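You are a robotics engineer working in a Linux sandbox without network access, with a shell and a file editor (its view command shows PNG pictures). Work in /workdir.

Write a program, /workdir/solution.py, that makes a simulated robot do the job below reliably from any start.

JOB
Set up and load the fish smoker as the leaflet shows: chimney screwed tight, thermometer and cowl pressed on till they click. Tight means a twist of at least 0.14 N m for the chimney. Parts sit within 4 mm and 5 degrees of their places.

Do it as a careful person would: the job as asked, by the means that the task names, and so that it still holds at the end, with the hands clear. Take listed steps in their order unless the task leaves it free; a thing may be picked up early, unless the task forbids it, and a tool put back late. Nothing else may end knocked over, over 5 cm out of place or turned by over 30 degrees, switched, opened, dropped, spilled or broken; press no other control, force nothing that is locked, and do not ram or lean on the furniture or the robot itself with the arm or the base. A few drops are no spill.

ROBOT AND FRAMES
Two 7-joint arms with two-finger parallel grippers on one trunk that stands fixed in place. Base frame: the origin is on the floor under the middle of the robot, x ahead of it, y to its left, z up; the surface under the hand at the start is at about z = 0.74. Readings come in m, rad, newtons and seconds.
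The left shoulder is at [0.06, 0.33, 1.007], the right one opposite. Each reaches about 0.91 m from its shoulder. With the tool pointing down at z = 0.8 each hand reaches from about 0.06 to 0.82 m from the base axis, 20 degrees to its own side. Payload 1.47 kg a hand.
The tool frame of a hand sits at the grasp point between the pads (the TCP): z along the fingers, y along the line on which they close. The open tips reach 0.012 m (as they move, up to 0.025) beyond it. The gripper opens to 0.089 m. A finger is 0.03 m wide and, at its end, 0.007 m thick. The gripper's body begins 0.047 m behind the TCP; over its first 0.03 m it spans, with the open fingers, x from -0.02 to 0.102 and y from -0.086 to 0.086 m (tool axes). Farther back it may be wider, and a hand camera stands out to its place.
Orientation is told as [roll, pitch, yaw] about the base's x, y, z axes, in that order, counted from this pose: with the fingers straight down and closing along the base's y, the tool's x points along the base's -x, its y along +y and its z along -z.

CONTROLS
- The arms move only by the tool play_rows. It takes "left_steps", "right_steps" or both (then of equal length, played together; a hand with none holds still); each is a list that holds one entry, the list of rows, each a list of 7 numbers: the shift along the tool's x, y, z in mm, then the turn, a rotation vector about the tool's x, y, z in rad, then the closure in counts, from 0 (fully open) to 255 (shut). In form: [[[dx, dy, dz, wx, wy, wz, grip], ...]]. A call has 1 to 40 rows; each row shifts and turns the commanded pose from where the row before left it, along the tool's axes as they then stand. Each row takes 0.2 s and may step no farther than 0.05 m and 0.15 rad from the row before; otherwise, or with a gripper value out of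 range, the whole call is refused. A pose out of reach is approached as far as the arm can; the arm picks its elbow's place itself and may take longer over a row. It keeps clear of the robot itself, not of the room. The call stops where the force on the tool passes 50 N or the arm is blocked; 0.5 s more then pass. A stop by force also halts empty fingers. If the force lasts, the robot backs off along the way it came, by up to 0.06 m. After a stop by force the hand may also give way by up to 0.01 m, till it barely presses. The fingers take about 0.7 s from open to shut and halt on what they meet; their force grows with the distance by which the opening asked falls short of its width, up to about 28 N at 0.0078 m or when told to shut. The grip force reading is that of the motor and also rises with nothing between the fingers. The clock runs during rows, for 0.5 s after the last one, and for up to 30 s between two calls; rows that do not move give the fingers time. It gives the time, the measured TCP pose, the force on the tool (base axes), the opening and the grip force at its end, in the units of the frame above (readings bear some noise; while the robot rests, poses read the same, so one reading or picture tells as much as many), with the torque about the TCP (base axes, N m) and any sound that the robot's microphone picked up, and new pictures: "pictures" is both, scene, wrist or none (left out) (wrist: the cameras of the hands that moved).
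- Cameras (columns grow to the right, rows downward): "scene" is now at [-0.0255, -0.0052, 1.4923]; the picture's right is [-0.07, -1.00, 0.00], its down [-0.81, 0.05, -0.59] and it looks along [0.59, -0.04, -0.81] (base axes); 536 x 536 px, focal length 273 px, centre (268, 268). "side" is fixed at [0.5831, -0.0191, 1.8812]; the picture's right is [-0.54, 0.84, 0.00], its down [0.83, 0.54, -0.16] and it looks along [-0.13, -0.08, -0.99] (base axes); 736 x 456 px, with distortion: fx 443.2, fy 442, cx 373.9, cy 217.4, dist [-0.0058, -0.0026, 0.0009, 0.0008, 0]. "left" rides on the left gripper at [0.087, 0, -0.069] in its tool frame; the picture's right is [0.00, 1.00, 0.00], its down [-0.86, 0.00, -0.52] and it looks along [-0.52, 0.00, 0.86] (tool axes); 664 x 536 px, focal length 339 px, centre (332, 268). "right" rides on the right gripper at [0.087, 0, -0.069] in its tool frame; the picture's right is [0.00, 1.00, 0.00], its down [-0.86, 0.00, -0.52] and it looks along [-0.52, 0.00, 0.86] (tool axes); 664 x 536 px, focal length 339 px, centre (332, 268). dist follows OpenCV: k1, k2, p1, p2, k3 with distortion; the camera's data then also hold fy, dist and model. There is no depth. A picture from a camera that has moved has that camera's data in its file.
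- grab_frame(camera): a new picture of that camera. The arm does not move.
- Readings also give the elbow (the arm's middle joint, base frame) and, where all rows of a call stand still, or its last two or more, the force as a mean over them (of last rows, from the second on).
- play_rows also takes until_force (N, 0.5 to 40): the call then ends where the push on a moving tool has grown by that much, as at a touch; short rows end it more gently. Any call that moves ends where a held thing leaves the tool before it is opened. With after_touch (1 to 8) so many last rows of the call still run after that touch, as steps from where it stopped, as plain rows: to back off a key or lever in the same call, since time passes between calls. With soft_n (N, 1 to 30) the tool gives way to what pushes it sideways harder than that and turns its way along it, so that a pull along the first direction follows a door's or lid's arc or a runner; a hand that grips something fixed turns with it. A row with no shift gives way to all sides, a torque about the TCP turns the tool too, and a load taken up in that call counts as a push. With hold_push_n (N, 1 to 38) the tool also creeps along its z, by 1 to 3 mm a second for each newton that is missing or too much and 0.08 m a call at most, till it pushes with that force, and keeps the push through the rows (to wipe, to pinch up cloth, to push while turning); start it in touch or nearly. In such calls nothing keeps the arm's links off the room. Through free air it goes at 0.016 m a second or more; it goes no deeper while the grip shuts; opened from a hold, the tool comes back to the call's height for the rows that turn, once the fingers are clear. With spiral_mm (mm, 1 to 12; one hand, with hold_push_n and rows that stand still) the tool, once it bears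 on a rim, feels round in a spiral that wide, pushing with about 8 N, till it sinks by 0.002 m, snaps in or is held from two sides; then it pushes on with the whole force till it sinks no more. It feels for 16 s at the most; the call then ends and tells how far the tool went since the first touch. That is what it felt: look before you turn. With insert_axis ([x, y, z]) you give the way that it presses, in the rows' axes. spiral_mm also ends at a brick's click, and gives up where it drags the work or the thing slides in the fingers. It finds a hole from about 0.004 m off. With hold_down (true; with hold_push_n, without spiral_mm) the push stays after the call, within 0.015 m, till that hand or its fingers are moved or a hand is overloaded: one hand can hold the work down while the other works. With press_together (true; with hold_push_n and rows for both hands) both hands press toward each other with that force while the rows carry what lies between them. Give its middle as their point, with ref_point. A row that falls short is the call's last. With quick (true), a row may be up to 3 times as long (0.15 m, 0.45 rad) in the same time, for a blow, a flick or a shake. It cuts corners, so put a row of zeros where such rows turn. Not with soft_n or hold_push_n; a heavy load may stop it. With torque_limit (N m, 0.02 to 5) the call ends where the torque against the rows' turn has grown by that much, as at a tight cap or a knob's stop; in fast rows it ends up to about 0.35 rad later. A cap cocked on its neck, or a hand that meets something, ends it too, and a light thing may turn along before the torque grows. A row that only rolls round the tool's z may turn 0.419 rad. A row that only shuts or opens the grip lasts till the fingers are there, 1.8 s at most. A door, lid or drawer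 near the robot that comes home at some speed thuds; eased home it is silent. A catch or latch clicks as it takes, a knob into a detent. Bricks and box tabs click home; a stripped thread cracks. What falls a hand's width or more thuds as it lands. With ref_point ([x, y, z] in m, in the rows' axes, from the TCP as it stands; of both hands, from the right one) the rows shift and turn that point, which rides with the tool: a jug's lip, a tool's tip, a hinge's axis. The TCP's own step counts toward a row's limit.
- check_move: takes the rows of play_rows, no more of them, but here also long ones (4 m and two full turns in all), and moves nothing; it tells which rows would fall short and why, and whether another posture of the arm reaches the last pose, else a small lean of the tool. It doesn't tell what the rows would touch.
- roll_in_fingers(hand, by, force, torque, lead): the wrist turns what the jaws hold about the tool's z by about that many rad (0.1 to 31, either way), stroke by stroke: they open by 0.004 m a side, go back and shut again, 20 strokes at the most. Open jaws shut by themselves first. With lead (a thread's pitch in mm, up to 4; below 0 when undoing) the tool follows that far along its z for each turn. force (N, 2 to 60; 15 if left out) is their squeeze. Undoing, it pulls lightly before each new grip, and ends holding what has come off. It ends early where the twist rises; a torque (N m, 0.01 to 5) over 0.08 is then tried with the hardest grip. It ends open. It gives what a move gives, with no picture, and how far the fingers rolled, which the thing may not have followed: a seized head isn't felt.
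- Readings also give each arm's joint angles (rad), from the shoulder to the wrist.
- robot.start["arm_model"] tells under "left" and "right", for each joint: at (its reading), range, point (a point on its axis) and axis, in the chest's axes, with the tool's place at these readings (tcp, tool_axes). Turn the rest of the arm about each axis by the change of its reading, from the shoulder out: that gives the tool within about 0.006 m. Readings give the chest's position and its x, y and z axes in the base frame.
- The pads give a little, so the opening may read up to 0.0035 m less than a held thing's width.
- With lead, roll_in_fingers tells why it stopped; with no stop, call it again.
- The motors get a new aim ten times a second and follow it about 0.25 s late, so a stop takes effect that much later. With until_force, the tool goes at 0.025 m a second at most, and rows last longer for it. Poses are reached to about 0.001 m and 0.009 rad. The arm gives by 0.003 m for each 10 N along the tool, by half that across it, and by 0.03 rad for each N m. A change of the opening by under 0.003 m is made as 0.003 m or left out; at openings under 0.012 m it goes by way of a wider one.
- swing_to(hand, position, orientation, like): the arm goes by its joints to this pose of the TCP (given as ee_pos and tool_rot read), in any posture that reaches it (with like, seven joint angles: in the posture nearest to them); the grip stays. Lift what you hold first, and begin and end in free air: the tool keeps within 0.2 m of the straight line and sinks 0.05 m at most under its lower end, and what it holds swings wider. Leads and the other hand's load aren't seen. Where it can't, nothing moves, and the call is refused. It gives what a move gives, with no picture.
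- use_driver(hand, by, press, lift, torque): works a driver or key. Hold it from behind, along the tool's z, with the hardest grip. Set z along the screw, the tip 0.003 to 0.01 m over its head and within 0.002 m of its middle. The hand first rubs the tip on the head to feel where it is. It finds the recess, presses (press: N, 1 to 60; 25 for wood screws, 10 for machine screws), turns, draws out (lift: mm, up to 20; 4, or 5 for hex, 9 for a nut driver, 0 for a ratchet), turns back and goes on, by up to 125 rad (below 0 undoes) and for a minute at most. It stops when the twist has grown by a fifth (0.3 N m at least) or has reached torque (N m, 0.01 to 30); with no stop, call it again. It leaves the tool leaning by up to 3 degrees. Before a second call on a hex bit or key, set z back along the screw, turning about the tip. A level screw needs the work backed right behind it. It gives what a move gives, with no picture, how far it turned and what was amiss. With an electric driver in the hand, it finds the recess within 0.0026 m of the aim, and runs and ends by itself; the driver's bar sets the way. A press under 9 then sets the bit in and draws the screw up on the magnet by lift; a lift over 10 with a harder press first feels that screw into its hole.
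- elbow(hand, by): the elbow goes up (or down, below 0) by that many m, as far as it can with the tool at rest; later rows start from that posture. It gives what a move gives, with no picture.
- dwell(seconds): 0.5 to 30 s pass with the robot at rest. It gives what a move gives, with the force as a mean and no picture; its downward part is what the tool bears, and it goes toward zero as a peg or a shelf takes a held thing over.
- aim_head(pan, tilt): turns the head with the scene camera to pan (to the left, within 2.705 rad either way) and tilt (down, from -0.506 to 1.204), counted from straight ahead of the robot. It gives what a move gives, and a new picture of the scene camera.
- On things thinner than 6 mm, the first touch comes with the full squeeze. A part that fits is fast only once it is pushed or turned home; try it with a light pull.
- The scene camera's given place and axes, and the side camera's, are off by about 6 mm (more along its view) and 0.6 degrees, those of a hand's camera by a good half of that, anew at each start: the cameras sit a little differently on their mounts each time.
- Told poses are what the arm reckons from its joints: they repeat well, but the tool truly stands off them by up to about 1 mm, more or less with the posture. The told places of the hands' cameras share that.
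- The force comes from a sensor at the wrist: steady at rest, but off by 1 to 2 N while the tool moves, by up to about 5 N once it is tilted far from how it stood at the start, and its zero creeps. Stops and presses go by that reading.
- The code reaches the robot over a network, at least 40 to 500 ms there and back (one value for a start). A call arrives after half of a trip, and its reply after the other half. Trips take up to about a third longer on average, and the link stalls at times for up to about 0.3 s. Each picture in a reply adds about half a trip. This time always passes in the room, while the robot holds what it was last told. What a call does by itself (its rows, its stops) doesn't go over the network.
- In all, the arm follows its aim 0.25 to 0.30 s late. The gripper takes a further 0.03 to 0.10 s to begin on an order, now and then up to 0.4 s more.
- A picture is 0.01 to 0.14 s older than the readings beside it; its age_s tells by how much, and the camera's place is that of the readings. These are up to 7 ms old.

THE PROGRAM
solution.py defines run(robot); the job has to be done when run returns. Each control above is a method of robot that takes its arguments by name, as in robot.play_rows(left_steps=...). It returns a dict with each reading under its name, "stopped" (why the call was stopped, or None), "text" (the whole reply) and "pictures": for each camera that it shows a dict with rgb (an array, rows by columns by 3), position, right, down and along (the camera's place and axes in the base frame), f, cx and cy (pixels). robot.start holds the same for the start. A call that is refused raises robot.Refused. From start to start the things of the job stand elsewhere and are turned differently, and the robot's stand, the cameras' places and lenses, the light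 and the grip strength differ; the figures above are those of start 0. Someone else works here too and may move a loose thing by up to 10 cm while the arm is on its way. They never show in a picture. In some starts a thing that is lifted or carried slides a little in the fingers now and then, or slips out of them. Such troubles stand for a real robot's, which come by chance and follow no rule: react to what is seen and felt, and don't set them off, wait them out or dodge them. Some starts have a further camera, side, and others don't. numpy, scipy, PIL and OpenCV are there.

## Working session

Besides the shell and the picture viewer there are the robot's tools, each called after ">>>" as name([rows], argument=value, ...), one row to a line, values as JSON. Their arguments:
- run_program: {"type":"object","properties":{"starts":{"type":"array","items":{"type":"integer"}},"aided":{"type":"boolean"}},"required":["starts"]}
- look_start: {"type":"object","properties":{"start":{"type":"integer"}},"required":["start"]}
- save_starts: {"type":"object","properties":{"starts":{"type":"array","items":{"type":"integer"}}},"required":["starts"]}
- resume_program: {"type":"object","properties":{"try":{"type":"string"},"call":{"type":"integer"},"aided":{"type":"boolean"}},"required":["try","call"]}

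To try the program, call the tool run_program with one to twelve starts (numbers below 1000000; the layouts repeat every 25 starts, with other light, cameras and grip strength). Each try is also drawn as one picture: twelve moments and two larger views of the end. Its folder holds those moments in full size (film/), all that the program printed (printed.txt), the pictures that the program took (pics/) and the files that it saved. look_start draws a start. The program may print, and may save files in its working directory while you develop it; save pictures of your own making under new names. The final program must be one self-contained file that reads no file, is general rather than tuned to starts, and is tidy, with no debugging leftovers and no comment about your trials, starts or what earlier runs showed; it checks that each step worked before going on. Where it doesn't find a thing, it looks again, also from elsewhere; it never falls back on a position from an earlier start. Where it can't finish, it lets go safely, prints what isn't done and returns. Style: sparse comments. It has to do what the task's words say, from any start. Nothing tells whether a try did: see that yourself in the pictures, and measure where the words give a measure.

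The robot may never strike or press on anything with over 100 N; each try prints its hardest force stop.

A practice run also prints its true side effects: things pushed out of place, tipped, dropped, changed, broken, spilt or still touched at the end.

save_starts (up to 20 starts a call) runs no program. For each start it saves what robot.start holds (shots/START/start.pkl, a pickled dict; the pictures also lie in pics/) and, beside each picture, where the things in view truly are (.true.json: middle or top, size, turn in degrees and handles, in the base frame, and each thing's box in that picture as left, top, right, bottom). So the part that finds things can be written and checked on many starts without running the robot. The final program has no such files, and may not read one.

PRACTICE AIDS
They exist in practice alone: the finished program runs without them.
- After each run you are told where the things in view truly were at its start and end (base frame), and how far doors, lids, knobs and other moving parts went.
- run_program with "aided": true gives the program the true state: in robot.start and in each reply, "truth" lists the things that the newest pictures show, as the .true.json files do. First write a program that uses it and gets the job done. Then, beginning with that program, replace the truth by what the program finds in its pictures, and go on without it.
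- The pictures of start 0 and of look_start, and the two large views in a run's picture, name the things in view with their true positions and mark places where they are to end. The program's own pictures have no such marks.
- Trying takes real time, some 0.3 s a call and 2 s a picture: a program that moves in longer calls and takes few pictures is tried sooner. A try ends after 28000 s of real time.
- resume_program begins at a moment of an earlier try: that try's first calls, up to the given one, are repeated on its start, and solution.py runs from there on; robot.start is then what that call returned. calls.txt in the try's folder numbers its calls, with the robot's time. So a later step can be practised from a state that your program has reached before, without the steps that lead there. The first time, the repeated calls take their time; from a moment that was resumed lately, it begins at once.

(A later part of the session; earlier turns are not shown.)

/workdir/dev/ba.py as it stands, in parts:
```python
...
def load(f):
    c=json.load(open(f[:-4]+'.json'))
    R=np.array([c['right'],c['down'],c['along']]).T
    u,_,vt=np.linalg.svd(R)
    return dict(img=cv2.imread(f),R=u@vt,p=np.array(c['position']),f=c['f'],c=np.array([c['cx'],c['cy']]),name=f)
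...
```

```bash
cd /workdir && cat dev/vis.py dev/m_box.py dev/m_fin.py dev/mont.py
```

```text
import json,glob,sys,pickle,numpy as np,cv2
from scipy.spatial.transform import Rotation as Rot
from scipy.optimize import least_squares
np.set_printoptions(precision=3,suppress=True,linewidth=200)
def pose(p=(0,0,0),rv=(0,0,0)):
    T=np.eye(4);T[:3,:3]=Rot.from_rotvec(rv).as_matrix();T[:3,3]=p;return T
def ap(T,X): return X@T[:3,:3].T+T[:3,3]
inv=np.linalg.inv
class V:
    def __init__(s,f,corr=np.eye(4)):
        c=f if isinstance(f,dict) else json.load(open(f[:-4]+'.json'))
        R=np.array([c['right'],c['down'],c['along']]).T
        u,_,vt=np.linalg.svd(R);s.T0=np.eye(4);s.T0[:3,:3]=u@vt;s.T0[:3,3]=c['position'];s.T=s.T0@corr
        s.rgb=c['rgb'] if isinstance(f,dict) else cv2.imread(f)[:,:,::-1].copy();s.f=c['f'];s.c=np.array([c['cx'],c['cy']])-0.5
        s.img=cv2.GaussianBlur(s.rgb.astype(np.float32),(0,0),0.7)
    def proj(s,X,T=None):
        Y=ap(inv(s.T if T is None else T),X);return Y[...,:2]/Y[...,2:]*s.f+s.c
    def plane(s,O,ex,ey,res=0.00025,gamma=1,grid=10,axes=(0,1)):
        a=np.arange(ex[0],ex[1],res);b=np.arange(ey[1],ey[0],-res)
        A,B=np.meshgrid(a,b);X=np.zeros(A.shape+(3,));X[...,axes[0]]=A;X[...,axes[1]]=B
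        uv=s.proj(ap(O,X)).astype(np.float32)
        im=cv2.remap(s.rgb,uv[...,0],uv[...,1],cv2.INTER_CUBIC)
        im=(255*(im/255.)**gamma).astype(np.uint8)
        if grid:
            o=im.copy()
            for g in range(int(np.ceil(ex[0]*1000/grid))*grid,int(ex[1]*1000)+1,grid):
                x=int(round((g/1000-ex[0])/res));cv2.line(o,(x,0),(x,o.shape[0]),(0,255,0),1);cv2.putText(im,str(g),(x+1,10),0,0.33,(255,0,0));cv2.putText(o,str(g),(x+1,10),0,0.33,(255,0,0))
            for g in range(int(np.ceil(ey[0]*1000/grid))*grid,int(ey[1]*1000)+1,grid):
                y=int(round((ey[1]-g/1000)/res));cv2.line(o,(0,y),(o.shape[1],y),(0,255,0),1);cv2.putText(im,str(g),(1,y-1),0,0.33,(255,0,0));cv2.putText(o,str(g),(1,y-1),0,0.33,(255,0,0))
            im=cv2.addWeighted(im,0.75,o,0.25,0)
        return im
def save(f,ims,cols=2):
    h=max(i.shape[0] for i in ims);w=max(i.shape[1] for i in ims)
    W=np.zeros((h*((len(ims)+cols-1)//cols),w*cols,3),np.uint8)
    for k,i in enumerate(ims): W[k//cols*h:k//cols*h+i.shape[0],k%cols*w:k%cols*w+i.shape[1]]=i
    cv2.imwrite(f,W[:,:,::-1])

# ---- parametrised edge models (mm) ----
def seg(a,b,n):
    a,b=np.array(a,float),np.array(b,float);t=((np.arange(n)+0.5)/n)[:,None]
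    d=(b-a)/np.linalg.norm(b-a);return np.c_[a+(b-a)*(0.04+0.92*t),np.tile(d,(n,1))]
def rect(x0,x1,y0,y1,z,n=12,m=0):
    return np.vstack([seg((x0+m,y0,z),(x1-m,y0,z),n),seg((x0+m,y1,z),(x1-m,y1,z),n),seg((x0,y0+m,z),(x0,y1-m,z),n),seg((x1,y0+m,z),(x1,y1-m,z),n)])
def crect(a,b,z,n=12,m=0): return rect(-a,a,-b,b,z,n,m)
def posts(x0,x1,y0,y1,z0,z1,n=6): return np.vstack([seg((x,y,z0),(x,y,z1),n) for x in (x0,x1) for y in (y0,y1)])
def circle(x,y,z,r,n=32):
    a=np.arange(n)*2*np.pi/n;return np.c_[x+r*np.cos(a),y+r*np.sin(a),np.full(n,z),-np.sin(a),np.cos(a),np.zeros(n)]
def walls(a,b,t,z0,z1): return [(-a,a,-b,-b+t,z0,z1),(-a,a,b-t,b,z0,z1),(-a,-a+t,-b,b,z0,z1),(a-t,a,-b,b,z0,z1)]
def mirror(E): return np.vstack([E*[sx,sy,1,sx,sy,1] for sx in (1,-1) for sy in (1,-1)])
def hidden(P,eye,B,eps=0.4):
    if not len(B): return np.zeros(len(P),bool)
    B=np.array(B,float).reshape(-1,3,2);B.sort(2);d=(eye-P)[:,None,:];d=np.where(np.abs(d)<1e-9,1e-9,d)
    t0=(B[None,:,:,0]+eps-P[:,None])/d;t1=(B[None,:,:,1]-eps-P[:,None])/d
    lo=np.minimum(t0,t1).max(2);hi=np.maximum(t0,t1).min(2)
    return ((hi>lo)&(hi>0)&(lo<1)).any(1)
FM=np.zeros((536,664),np.uint8)
for sx in (1,-1):
    cv2.fillPoly(FM,[np.array([[332+sx*(x-332),y] for x,y in [(0,536),(0,470),(50,455),(140,320),(195,318),(225,400),(195,500),(332,500),(332,536)]],np.int32)],1)
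def measure(v,uv,n,rad,sig):
    s=np.arange(-rad-1,rad+1.01,0.5);t=np.c_[-n[:,1],n[:,0]]
    prof=0
    for k in (-1.5,0,1.5):
        q=(uv[:,None]+n[:,None]*s[None,:,None]+t[:,None]*k).astype(np.float32)
        prof=prof+cv2.remap(v.img,q[...,0],q[...,1],cv2.INTER_CUBIC)/3
    g=np.linalg.norm(prof[:,2:]-prof[:,:-2],axis=2)/np.sqrt(3);s=s[1:-1]
    pk=(g[:,1:-1]>=g[:,2:])&(g[:,1:-1]>g[:,:-2])
    sc=np.where(pk,np.minimum(g[:,1:-1],20)*np.exp(-0.5*(s[1:-1]/sig)**2),0)
    i=sc.argmax(1)+1;r=np.arange(len(i));a,b,c=g[r,i-1],g[r,i],g[r,i+1]
    off=s[i]+0.25*(a-c)/np.minimum(a-2*b+c,-1e-6)
    return off,np.where(sc.max(1)>0,b,0)
def visible(v,T,E,B,Tc=None):
    Tc=v.T if Tc is None else Tc
    X=ap(T,E[:,:3]/1000);uv=v.proj(X,Tc);t=v.proj(X+E[:,3:]@T[:3,:3].T*1e-3,Tc)-uv
    L=np.linalg.norm(t,axis=1);n=np.c_[-t[:,1],t[:,0]]/L[:,None]
    h,w=v.rgb.shape[:2];z=ap(inv(Tc),X)[:,2]
    ok=(uv[:,0]>6)&(uv[:,0]<w-7)&(uv[:,1]>6)&(uv[:,1]<h-7)&(z>0.02)&(L*z/v.f>0.2e-3)
    if FM.shape==(h,w): ok[ok]&=FM[uv[ok,1].astype(int),uv[ok,0].astype(int)]==0
    ok&=~hidden(E[:,:3],ap(inv(T),Tc[:3,3])*1000,B)
    return ok,uv,n
def call(model,d,T,Tc):
    r=model(d,ap(inv(T),Tc[:3,3])*1000) if model.__code__.co_argcount==2 else model(d)
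    return r
def fitall(views,model,d,free,T,dof=(0,1,5),mount=False,perview=0,sigs=(4,3,2,1.5,1,1),gmin=2,verbose=True):
    d=dict(d);nf=len(free);dof=list(dof)
    def un(x):
        e=np.zeros(6);e[dof]=x[:len(dof)];dd=dict(d);k=len(dof)
        for i,f in enumerate(free): dd[f]=d[f]+x[k+i]
        k+=nf;C=pose(x[k:k+3]/1000,x[k+3:k+6]/100) if mount else np.eye(4);k+=6*mount
        Ts=[v.T@C@(pose(x[k+6*i:k+6*i+3]/1000,x[k+6*i+3:k+6*i+6]/100) if perview else np.eye(4)) for i,v in enumerate(views)]
        return T@pose(e[:3]/1000,e[3:]/100),dd,Ts,C
    x=np.zeros(len(dof)+nf+6*mount+(6*len(views) if perview else 0))
    for sig in sigs:
        T1,dd,Ts,C=un(x);obs=[]
        for v,Tc in zip(views,Ts):
            E,B=call(model,dd,T1,Tc);ok,uv,n=visible(v,T1,E,B,Tc);i=np.flatnonzero(ok)
            if not len(i): obs.append((i,uv[i],n[i],np.zeros(0)));continue
            off,g=measure(v,uv[i],n[i],int(2*sig+1),sig);k=g>gmin
            obs.append((i[k],uv[i[k]]+n[i[k]]*off[k,None],n[i[k]],np.sqrt(np.minimum(g[k],12)/12)))
        def res(x):
            T1,dd,Ts,C=un(x);r=[];E=None
            for v,Tc,(i,q,n,w) in zip(views,Ts,obs):
                if E is None or model.__code__.co_argcount==2: E=call(model,dd,T1,Tc)[0]
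                r.append(w*np.sum((v.proj(ap(T1,E[i,:3]/1000),Tc)-q)*n,1))
            r.append(x[len(dof):len(dof)+nf]*0.1)
            if perview: r.append(x[-6*len(views):]*np.tile([1,1,1,5,5,5],len(views))*perview)
            return np.concatenate(r)
        r=res(x);J=np.array([(res(x+e*1e-3)-r)*1e3 for e in np.eye(len(x))]).T;dx=np.zeros(len(x));no=sum(len(b[0]) for b in obs)
        for it in range(8):
            W=1/(1+((r+J@dx)/(0.5*sig))**2);W[no:]=1
            dx=-np.linalg.solve(J.T@(J*W[:,None])+1e-6*np.eye(len(x)),J.T@(W*r))
        x=x+dx;fun=res(x)
    T1,dd,Ts,C=un(x)
    if verbose:
        print('pose',T1[:3,3]*1000,np.degrees(Rot.from_matrix(T1[:3,:3]).as_euler('xyz')),'med',np.median(np.abs(fun)).round(3),len(fun),{f:round(float(dd[f]),2) for f in free})
        if mount: print('mount',C[:3,3]*1000,np.degrees(Rot.from_matrix(C[:3,:3]).as_rotvec()))
        if perview: print((x[-6*len(views):].reshape(-1,6)*[1,1,1,10,10,10]).round(2))
    return T1,dd,Ts,C
def overlay(v,T,model,d,Tc=None,sc=3,gamma=0.7,pad=15,maxw=790,dots=True):
    Tc=v.T if Tc is None else Tc
    E,B=call(model,d,T,Tc);ok,uv,n=visible(v,T,E,B,Tc)
    if not ok.any(): return np.zeros((5,5,3),np.uint8)
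    lo=np.maximum(uv[ok].min(0)-pad,0).astype(int);hi=(uv[ok].max(0)+pad).astype(int)
    im=v.rgb[lo[1]:hi[1],lo[0]:hi[0]];sc=min(sc,maxw/max(im.shape[1],im.shape[0]*1.3))
    im=cv2.resize((255*(im/255.)**gamma).astype(np.uint8),None,fx=sc,fy=sc,interpolation=cv2.INTER_CUBIC)
    if dots:
      for q in ((uv[ok]-lo+0.5)*sc-0.5): cv2.circle(im,tuple(np.round(q*8).astype(int)),8,(255,0,0),-1,cv2.LINE_AA,3)
    return im
from vis import *
D=dict(a=119,b=79,h=55,fa=1,fb=62,fc=35.5,fz=9,ft=2.5,ia=108,ib=68,iz=46,px=62,py=37,pz=35,floor=3,ra=116.5,rb=76.5)
def box(d):
    globals().update(d)
    E=[crect(a,b,h,30),crect(a,b,0,20),posts(-a,a,-b,b,0,h),crect(ia,ib,iz,20)]
    for s in (1,-1):
        E+=[rect(s*fa,s*fb,-fc,fc,fz,10),rect(s*(fa+ft),s*(fb-ft),-fc+ft,fc-ft,fz,10)]
    E.append(mirror(np.vstack([seg((px,py,pz),(px+12,py,pz),4),seg((px,py,pz),(px,py+12,pz),4)])))
    B=walls(a,b,2.5,0,h)+walls(a,b,a-ia,0,iz)+[(sx*px,sx*82,sy*py,sy*57,0,pz) for sx in (1,-1) for sy in (1,-1)]
    return np.vstack(E),B
def outer(d):
    globals().update(d)
    return np.vstack([crect(a,b,h,30),crect(a,b,0,20),posts(-a,a,-b,b,0,h)]),[(-a,a,-b,b,0,h)]
def rim(d):
    globals().update(d)
    return np.vstack([crect(a,b,h,30),crect(fb,fc,fz,20)]),walls(a,b,2.5,0,h)+walls(a,b,a-ia,0,iz)+[(sx*px,sx*82,sy*py,sy*57,0,pz) for sx in (1,-1) for sy in (1,-1)]
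import vis
from vis import *
NOM=np.eye(4);NOM[:3,:3]=np.array([[0,1,0],[-0.8562,0,-0.5166],[-0.5166,0,0.8562]]).T;NOM[:3,3]=[0.0867,0,-0.0694]
u,_,vt=np.linalg.svd(NOM[:3,:3]);NOM[:3,:3]=u@vt
def fview(rgb,C=np.eye(4)):
    T=NOM
    return V(dict(right=T[:3,0],down=T[:3,1],along=T[:3,2],position=T[:3,3],f=339.3,cx=332,cy=268,rgb=rgb),C)
def back(v,uv,ax,val):
    d=v.T[:3,:3]@np.r_[(np.array(uv)-v.c)/v.f,1];o=v.T[:3,3]*1000
    return o+d*(val-o[ax])/d[ax]
import sys,glob
from PIL import Image, ImageDraw
# usage: mont.py out cols scale rot files...
out,cols,sc,rot=sys.argv[1],int(sys.argv[2]),float(sys.argv[3]),int(sys.argv[4])
fs=sys.argv[5:]
ims=[Image.open(f).convert('RGB').rotate(rot) for f in fs]
w=int(max(i.width for i in ims)*sc);h=int(max(i.height for i in ims)*sc)
W=Image.new('RGB',(w*cols,h*((len(ims)+cols-1)//cols)))
for i,im in enumerate(ims):
    im=im.resize((int(im.width*sc),int(im.height*sc)),Image.LANCZOS)
    ImageDraw.Draw(im).text((3,3),fs[i].split('/')[-1],fill=(255,255,0))
    W.paste(im,((i%cols)*w,(i//cols)*h))
W.save(out)
```

View /workdir/start0/pics/000_scene.png

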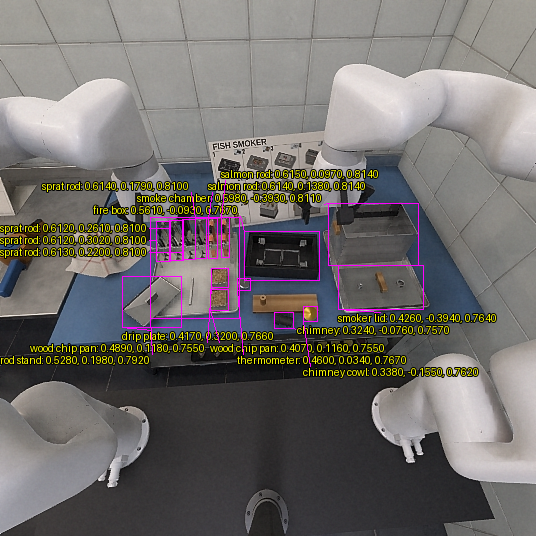

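```bash
cd /workdir && ls runs/009_start23 runs/009_start23/pics runs/007_start10/pics runs/006_start23/pics | head -150; python3 -c "
import json
for t in json.load(open('shots/23/pics/000_side.true.json')): print(t)
" | cut -c1-400
```

```text
runs/006_start23/pics:
000_left.json
000_left.png
000_right.json
000_right.png
000_scene.json
000_scene.png
000_side.json
000_side.png
002_right.json
002_right.png
003_right.json
003_right.png
005_right.json
005_right.png
006_right.json
006_right.png
007_right.json
007_right.png
009_right.json
009_right.png
010_right.json
010_right.png
011_right.json
011_right.png
013_right.json
013_right.png

runs/007_start10/pics:
000_left.json
000_left.png
000_right.json
000_right.png
000_scene.json
000_scene.png
000_side.json
000_side.png
003_right.json
003_right.png
004_right.json
004_right.png
006_right.json
006_right.png
007_right.json
007_right.png
008_right.json
008_right.png
010_right.json
010_right.png
011_right.json
011_right.png
014_right.json
014_right.png
015_right.json
015_right.png
016_right.json
016_right.png
018_right.json
018_right.png
019_right.json
019_right.png
020_right.json
020_right.png
022_right.json
022_right.png
024_right.json
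024_right.png
026_right.json
026_right.png
027_right.json
027_right.png
028_right.json
028_right.png
031_right.json
031_right.png
032_right.json
032_right.png
034_right.json
034_right.png
035_right.json
035_right.png
037_right.json
037_right.png
041_left.json
041_left.png
042_left.json
042_left.png
043_left.json
043_left.png
045_left.json
045_left.png
046_left.json
046_left.png
047_left.json
047_left.png
048_left.json
048_left.png
049_left.json
049_left.png
050_left.json
050_left.png
052_left.json
052_left.png
053_left.json
053_left.png

runs/009_start23:
calls.txt
film
film.png
pics
printed.txt
solution.py
survey23.pkl

runs/009_start23/pics:
000_left.json
000_left.png
000_right.json
000_right.png
000_scene.json
000_scene.png
000_side.json
000_side.png
010_right.json
010_right.png
013_right.json
013_right.png
018_right.json
018_right.png
020_right.json
020_right.png
025_right.json
025_right.png
031_right.json
031_right.png
034_right.json
034_right.png
039_right.json
039_right.png
044_right.json
044_right.png
049_right.json
049_right.png
054_right.json
054_right.png
059_right.json
059_right.png
064_right.json
064_right.png
time_s
things
```

```bash
cd /workdir && python3 -c "
import json
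for t in json.load(open('shots/23/pics/000_side.true.json'))['things']: print(t)
" | cut -c1-330; python3 - <<'E'
import pickle,numpy as np,cv2
L=pickle.load(open('/workdir/runs/009_start23/survey23.pkl','rb'))
import os
os.makedirs('/workdir/pics/s23',exist_ok=True)
for i,l in enumerate(L):
    cv2.imwrite(f'/workdir/pics/s23/{i:02d}_{l[0]}.png',l[4]['rgb'][:,:,::-1])
print([f'{i}{l[0]}' for i,l in enumerate(L)])
E
python3 dev/mont.py pics/a.png 6 0.48 0 pics/s23/*.png
```

```text
{'name': 'fire box', 'centre': [0.5, -0.091, 0.767], 'size': [0.238, 0.158, 0.055], 'yaw': -95.0, 'tilt': 0, 'foot_top_z': [0.74, 0.795], 'box': [327, 140, 442, 219]}
{'name': 'drip plate', 'centre': [0.349, 0.225, 0.765], 'size': [0.15, 0.1, 0.026], 'yaw': 21.0, 'tilt': 1, 'foot_top_z': [0.751, 0.779], 'box': [212, 227, 283, 308]}
{'name': 'smoke chamber', 'centre': [0.536, -0.416, 0.811], 'size': [0.256, 0.146, 0.135], 'yaw': -95.0, 'tilt': 0, 'foot_top_z': [0.744, 0.879], 'box': [475, 90, 597, 182]}
{'name': 'wood chip pan', 'centre': [0.336, 0.116, 0.755], 'size': [0.05, 0.06, 0.023], 'yaw': -86.0, 'tilt': 0, 'foot_top_z': [0.744, 0.767], 'box': [285, 250, 313, 282]}
{'name': 'wood chip pan', 'centre': [0.418, 0.121, 0.755], 'size': [0.05, 0.06, 0.023], 'yaw': -86.0, 'tilt': 0, 'foot_top_z': [0.744, 0.767], 'box': [279, 213, 306, 245]}
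{'name': 'sprat rod', 'centre': [0.53, 0.312, 0.81], 'size': [0.02, 0.134, 0.105], 'yaw': -86.0, 'tilt': 0, 'foot_top_z': [0.758, 0.863]}
{'name': 'salmon rod', 'centre': [0.541, 0.148, 0.814], 'size': [0.016, 0.134, 0.098], 'yaw': -86.0, 'tilt': 0, 'foot_top_z': [0.765, 0.863], 'box': [260, 135, 280, 196]}
{'name': 'sprat rod', 'centre': [0.533, 0.271, 0.81], 'size': [0.02, 0.134, 0.105], 'yaw': -86.0, 'tilt': 0, 'foot_top_z': [0.758, 0.863], 'box': [202, 146, 223, 178]}
{'name': 'sprat rod', 'centre': [0.536, 0.23, 0.81], 'size': [0.02, 0.134, 0.105], 'yaw': -86.0, 'tilt': 0, 'foot_top_z': [0.758, 0.863], 'box': [222, 142, 241, 188]}
{'name': 'salmon rod', 'centre': [0.544, 0.107, 0.814], 'size': [0.016, 0.134, 0.098], 'yaw': -86.0, 'tilt': 0, 'foot_top_z': [0.765, 0.863], 'box': [280, 131, 299, 193]}
{'name': 'sprat rod', 'centre': [0.538, 0.189, 0.81], 'size': [0.02, 0.134, 0.105], 'yaw': -86.0, 'tilt': 0, 'foot_top_z': [0.758, 0.863], 'box': [241, 139, 261, 200]}
{'name': 'smoker lid', 'centre': [0.365, -0.401, 0.764], 'size': [0.23, 0.15, 0.04], 'yaw': -95.0, 'tilt': 0, 'foot_top_z': [0.744, 0.784], 'box': [477, 187, 589, 258]}
{'name': 'thermometer', 'centre': [0.395, 0.04, 0.762], 'size': [0.038, 0.038, 0.044], 'yaw': -45.0, 'tilt': 180, 'foot_top_z': [0.74, 0.784], 'box': [322, 227, 340, 245]}
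{'name': 'chimney', 'centre': [0.286, 0.006, 0.764], 'size': [0.036, 0.034, 0.052], 'yaw': 78.0, 'tilt': 71, 'foot_top_z': [0.74, 0.789], 'box': [343, 268, 361, 295]}
{'name': 'chimney cowl', 'centre': [0.303, -0.162, 0.766], 'size': [0.042, 0.042, 0.029], 'yaw': -100.0, 'tilt': 0, 'foot_top_z': [0.752, 0.781], 'box': [420, 253, 440, 273]}
{'name': 'rod stand', 'centre': [0.452, 0.204, 0.792], 'size': [0.28, 0.33, 0.104], 'yaw': -86.0, 'tilt': 0, 'foot_top_z': [0.74, 0.844], 'box': [176, 131, 330, 306]}
['0box', '1box', '2box', '3box', '4box', '5box', '6box', '7box', '8box', '9lid', '10lid', '11lid', '12lid', '13chamber', '14chamber', '15chamber', '16chamber', '17chamber', '18chamber', '19cowl', '20cowl', '21boxL', '22boxL', '23boxL', '24boxL', '25boxL', '26boxL', '27rods', '28rods', '29rods', '30rods', '31rods', '32rods', '33rods', '34rods', '35plate', '36plate', '37plate', '38plate', '39plate', '40fit', '41fit', '42fit', '43fit', '44fit']
```

View /workdir/pics/a.png

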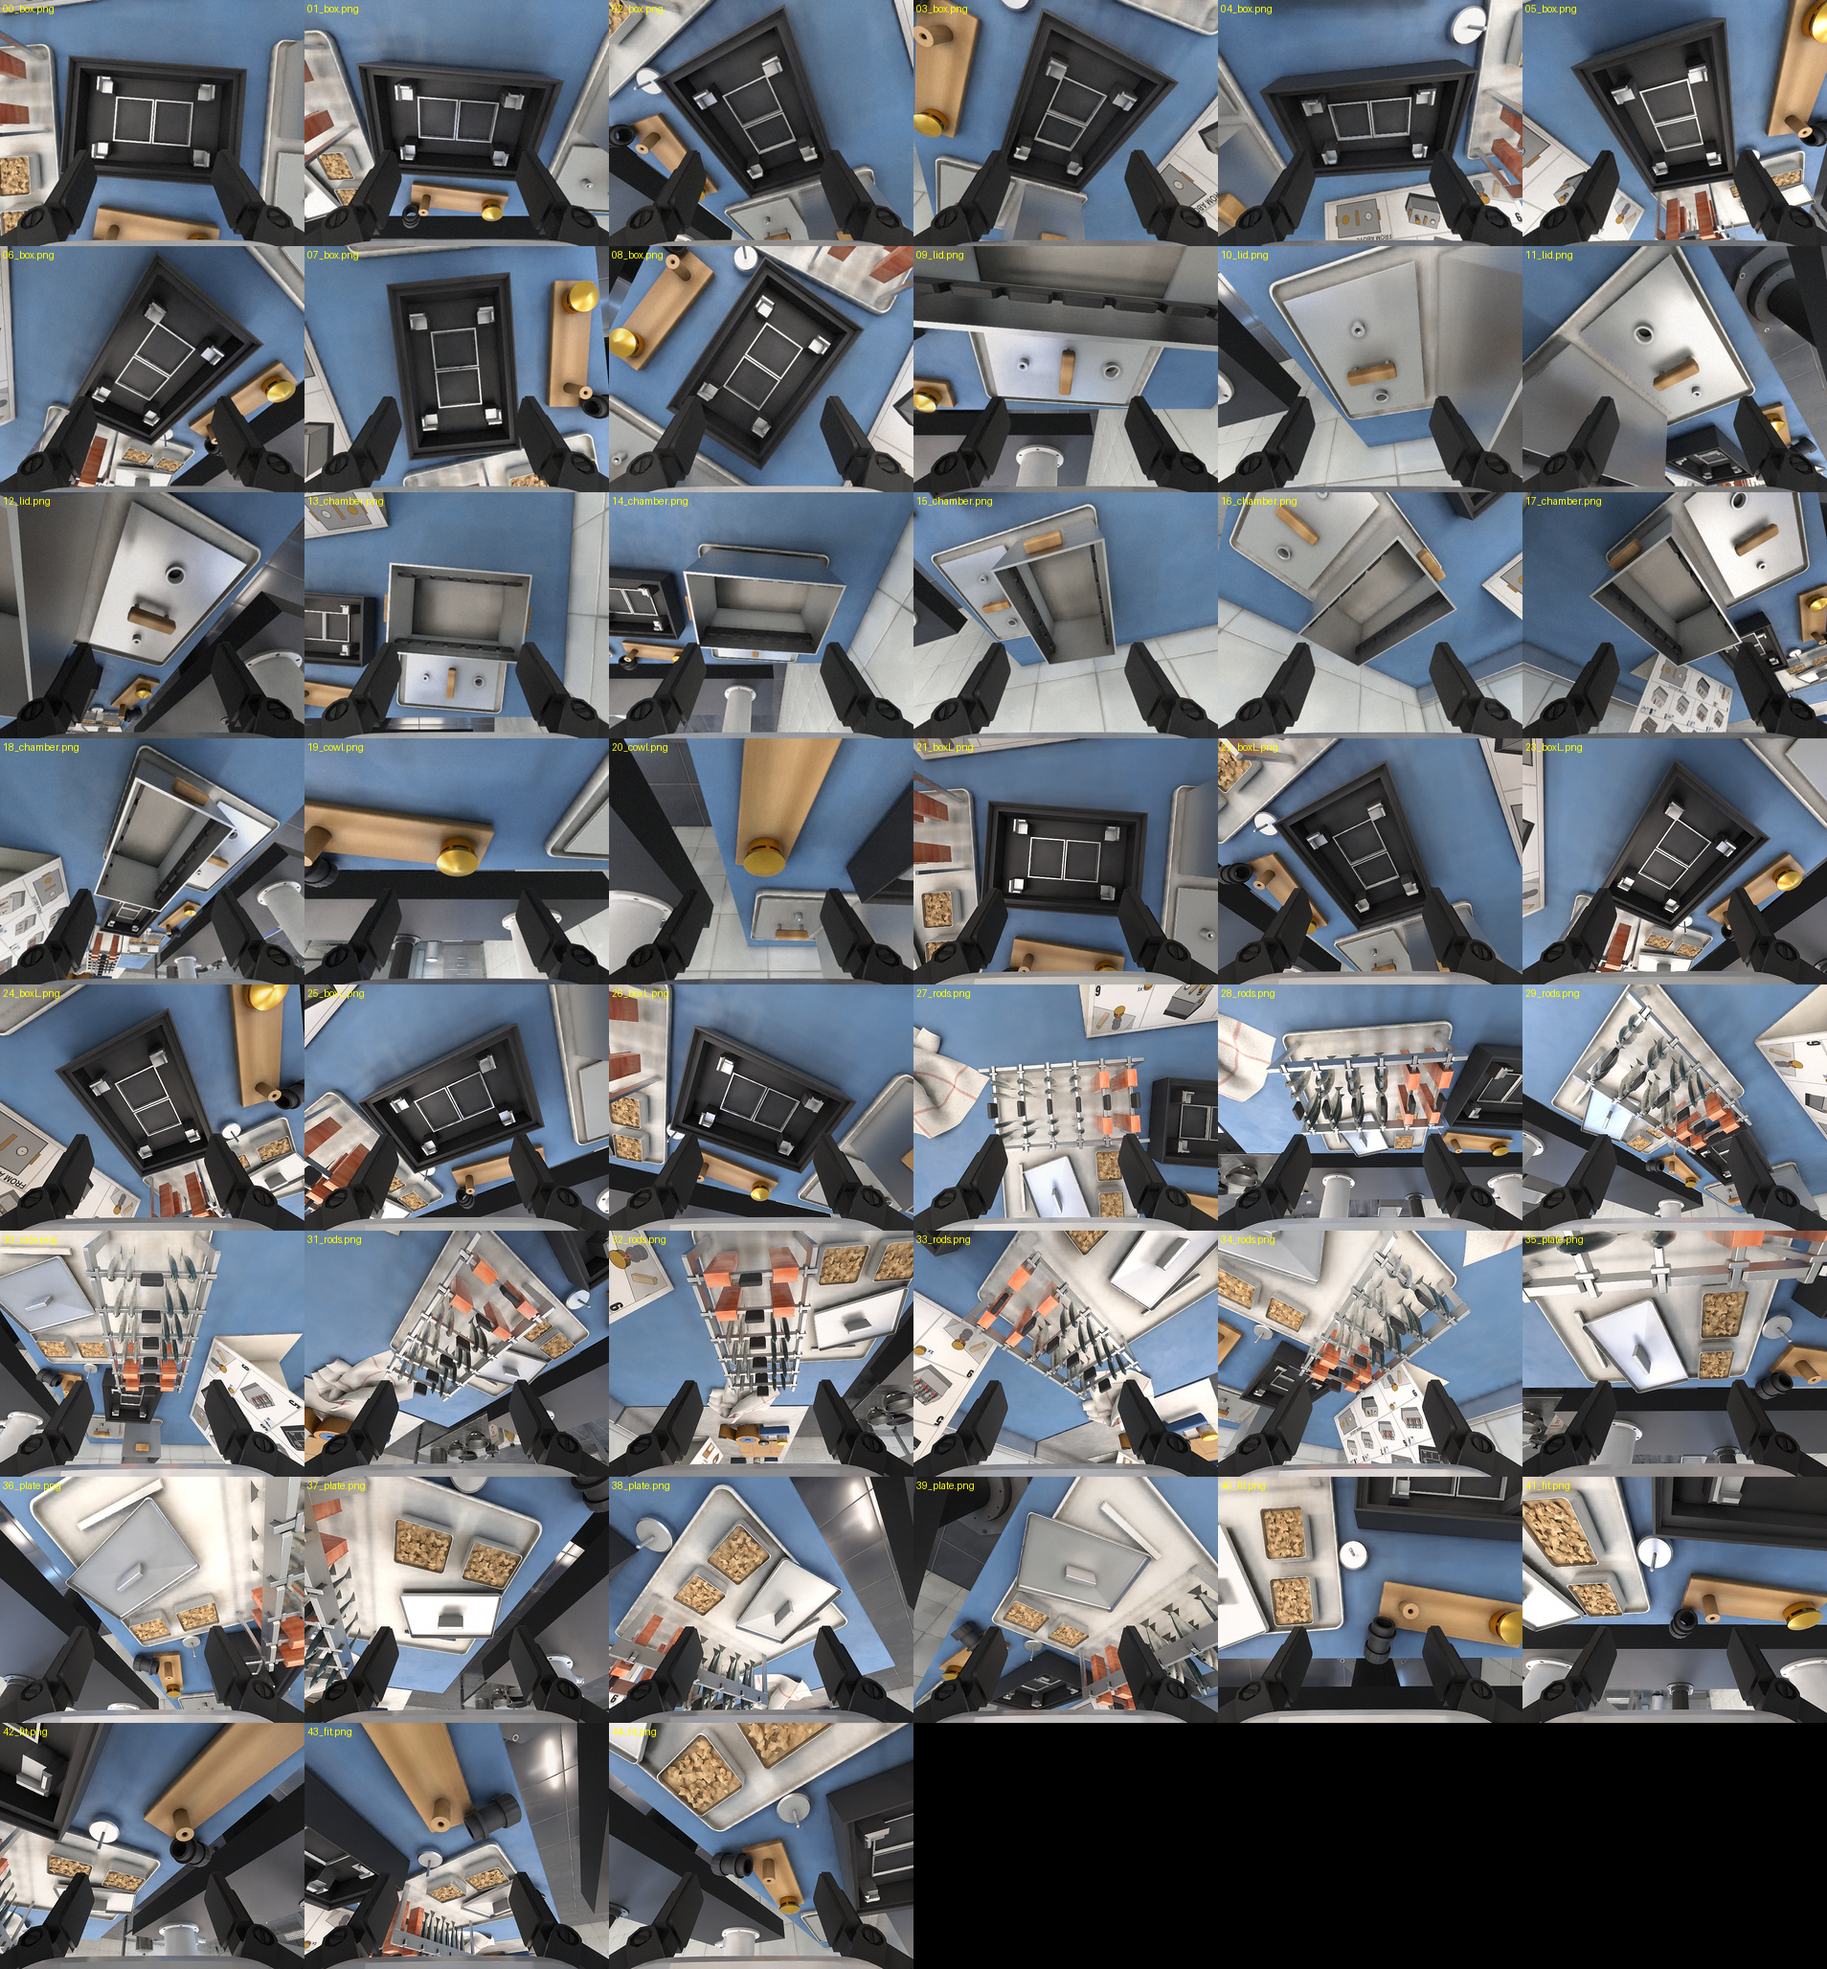

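```bash
cd /workdir && python3 dev/mont.py pics/a.png 2 1.4 0 pics/s23/09_lid.png pics/s23/14_chamber.png pics/s23/32_rods.png pics/s23/35_plate.png
```

```text
(no output)
```

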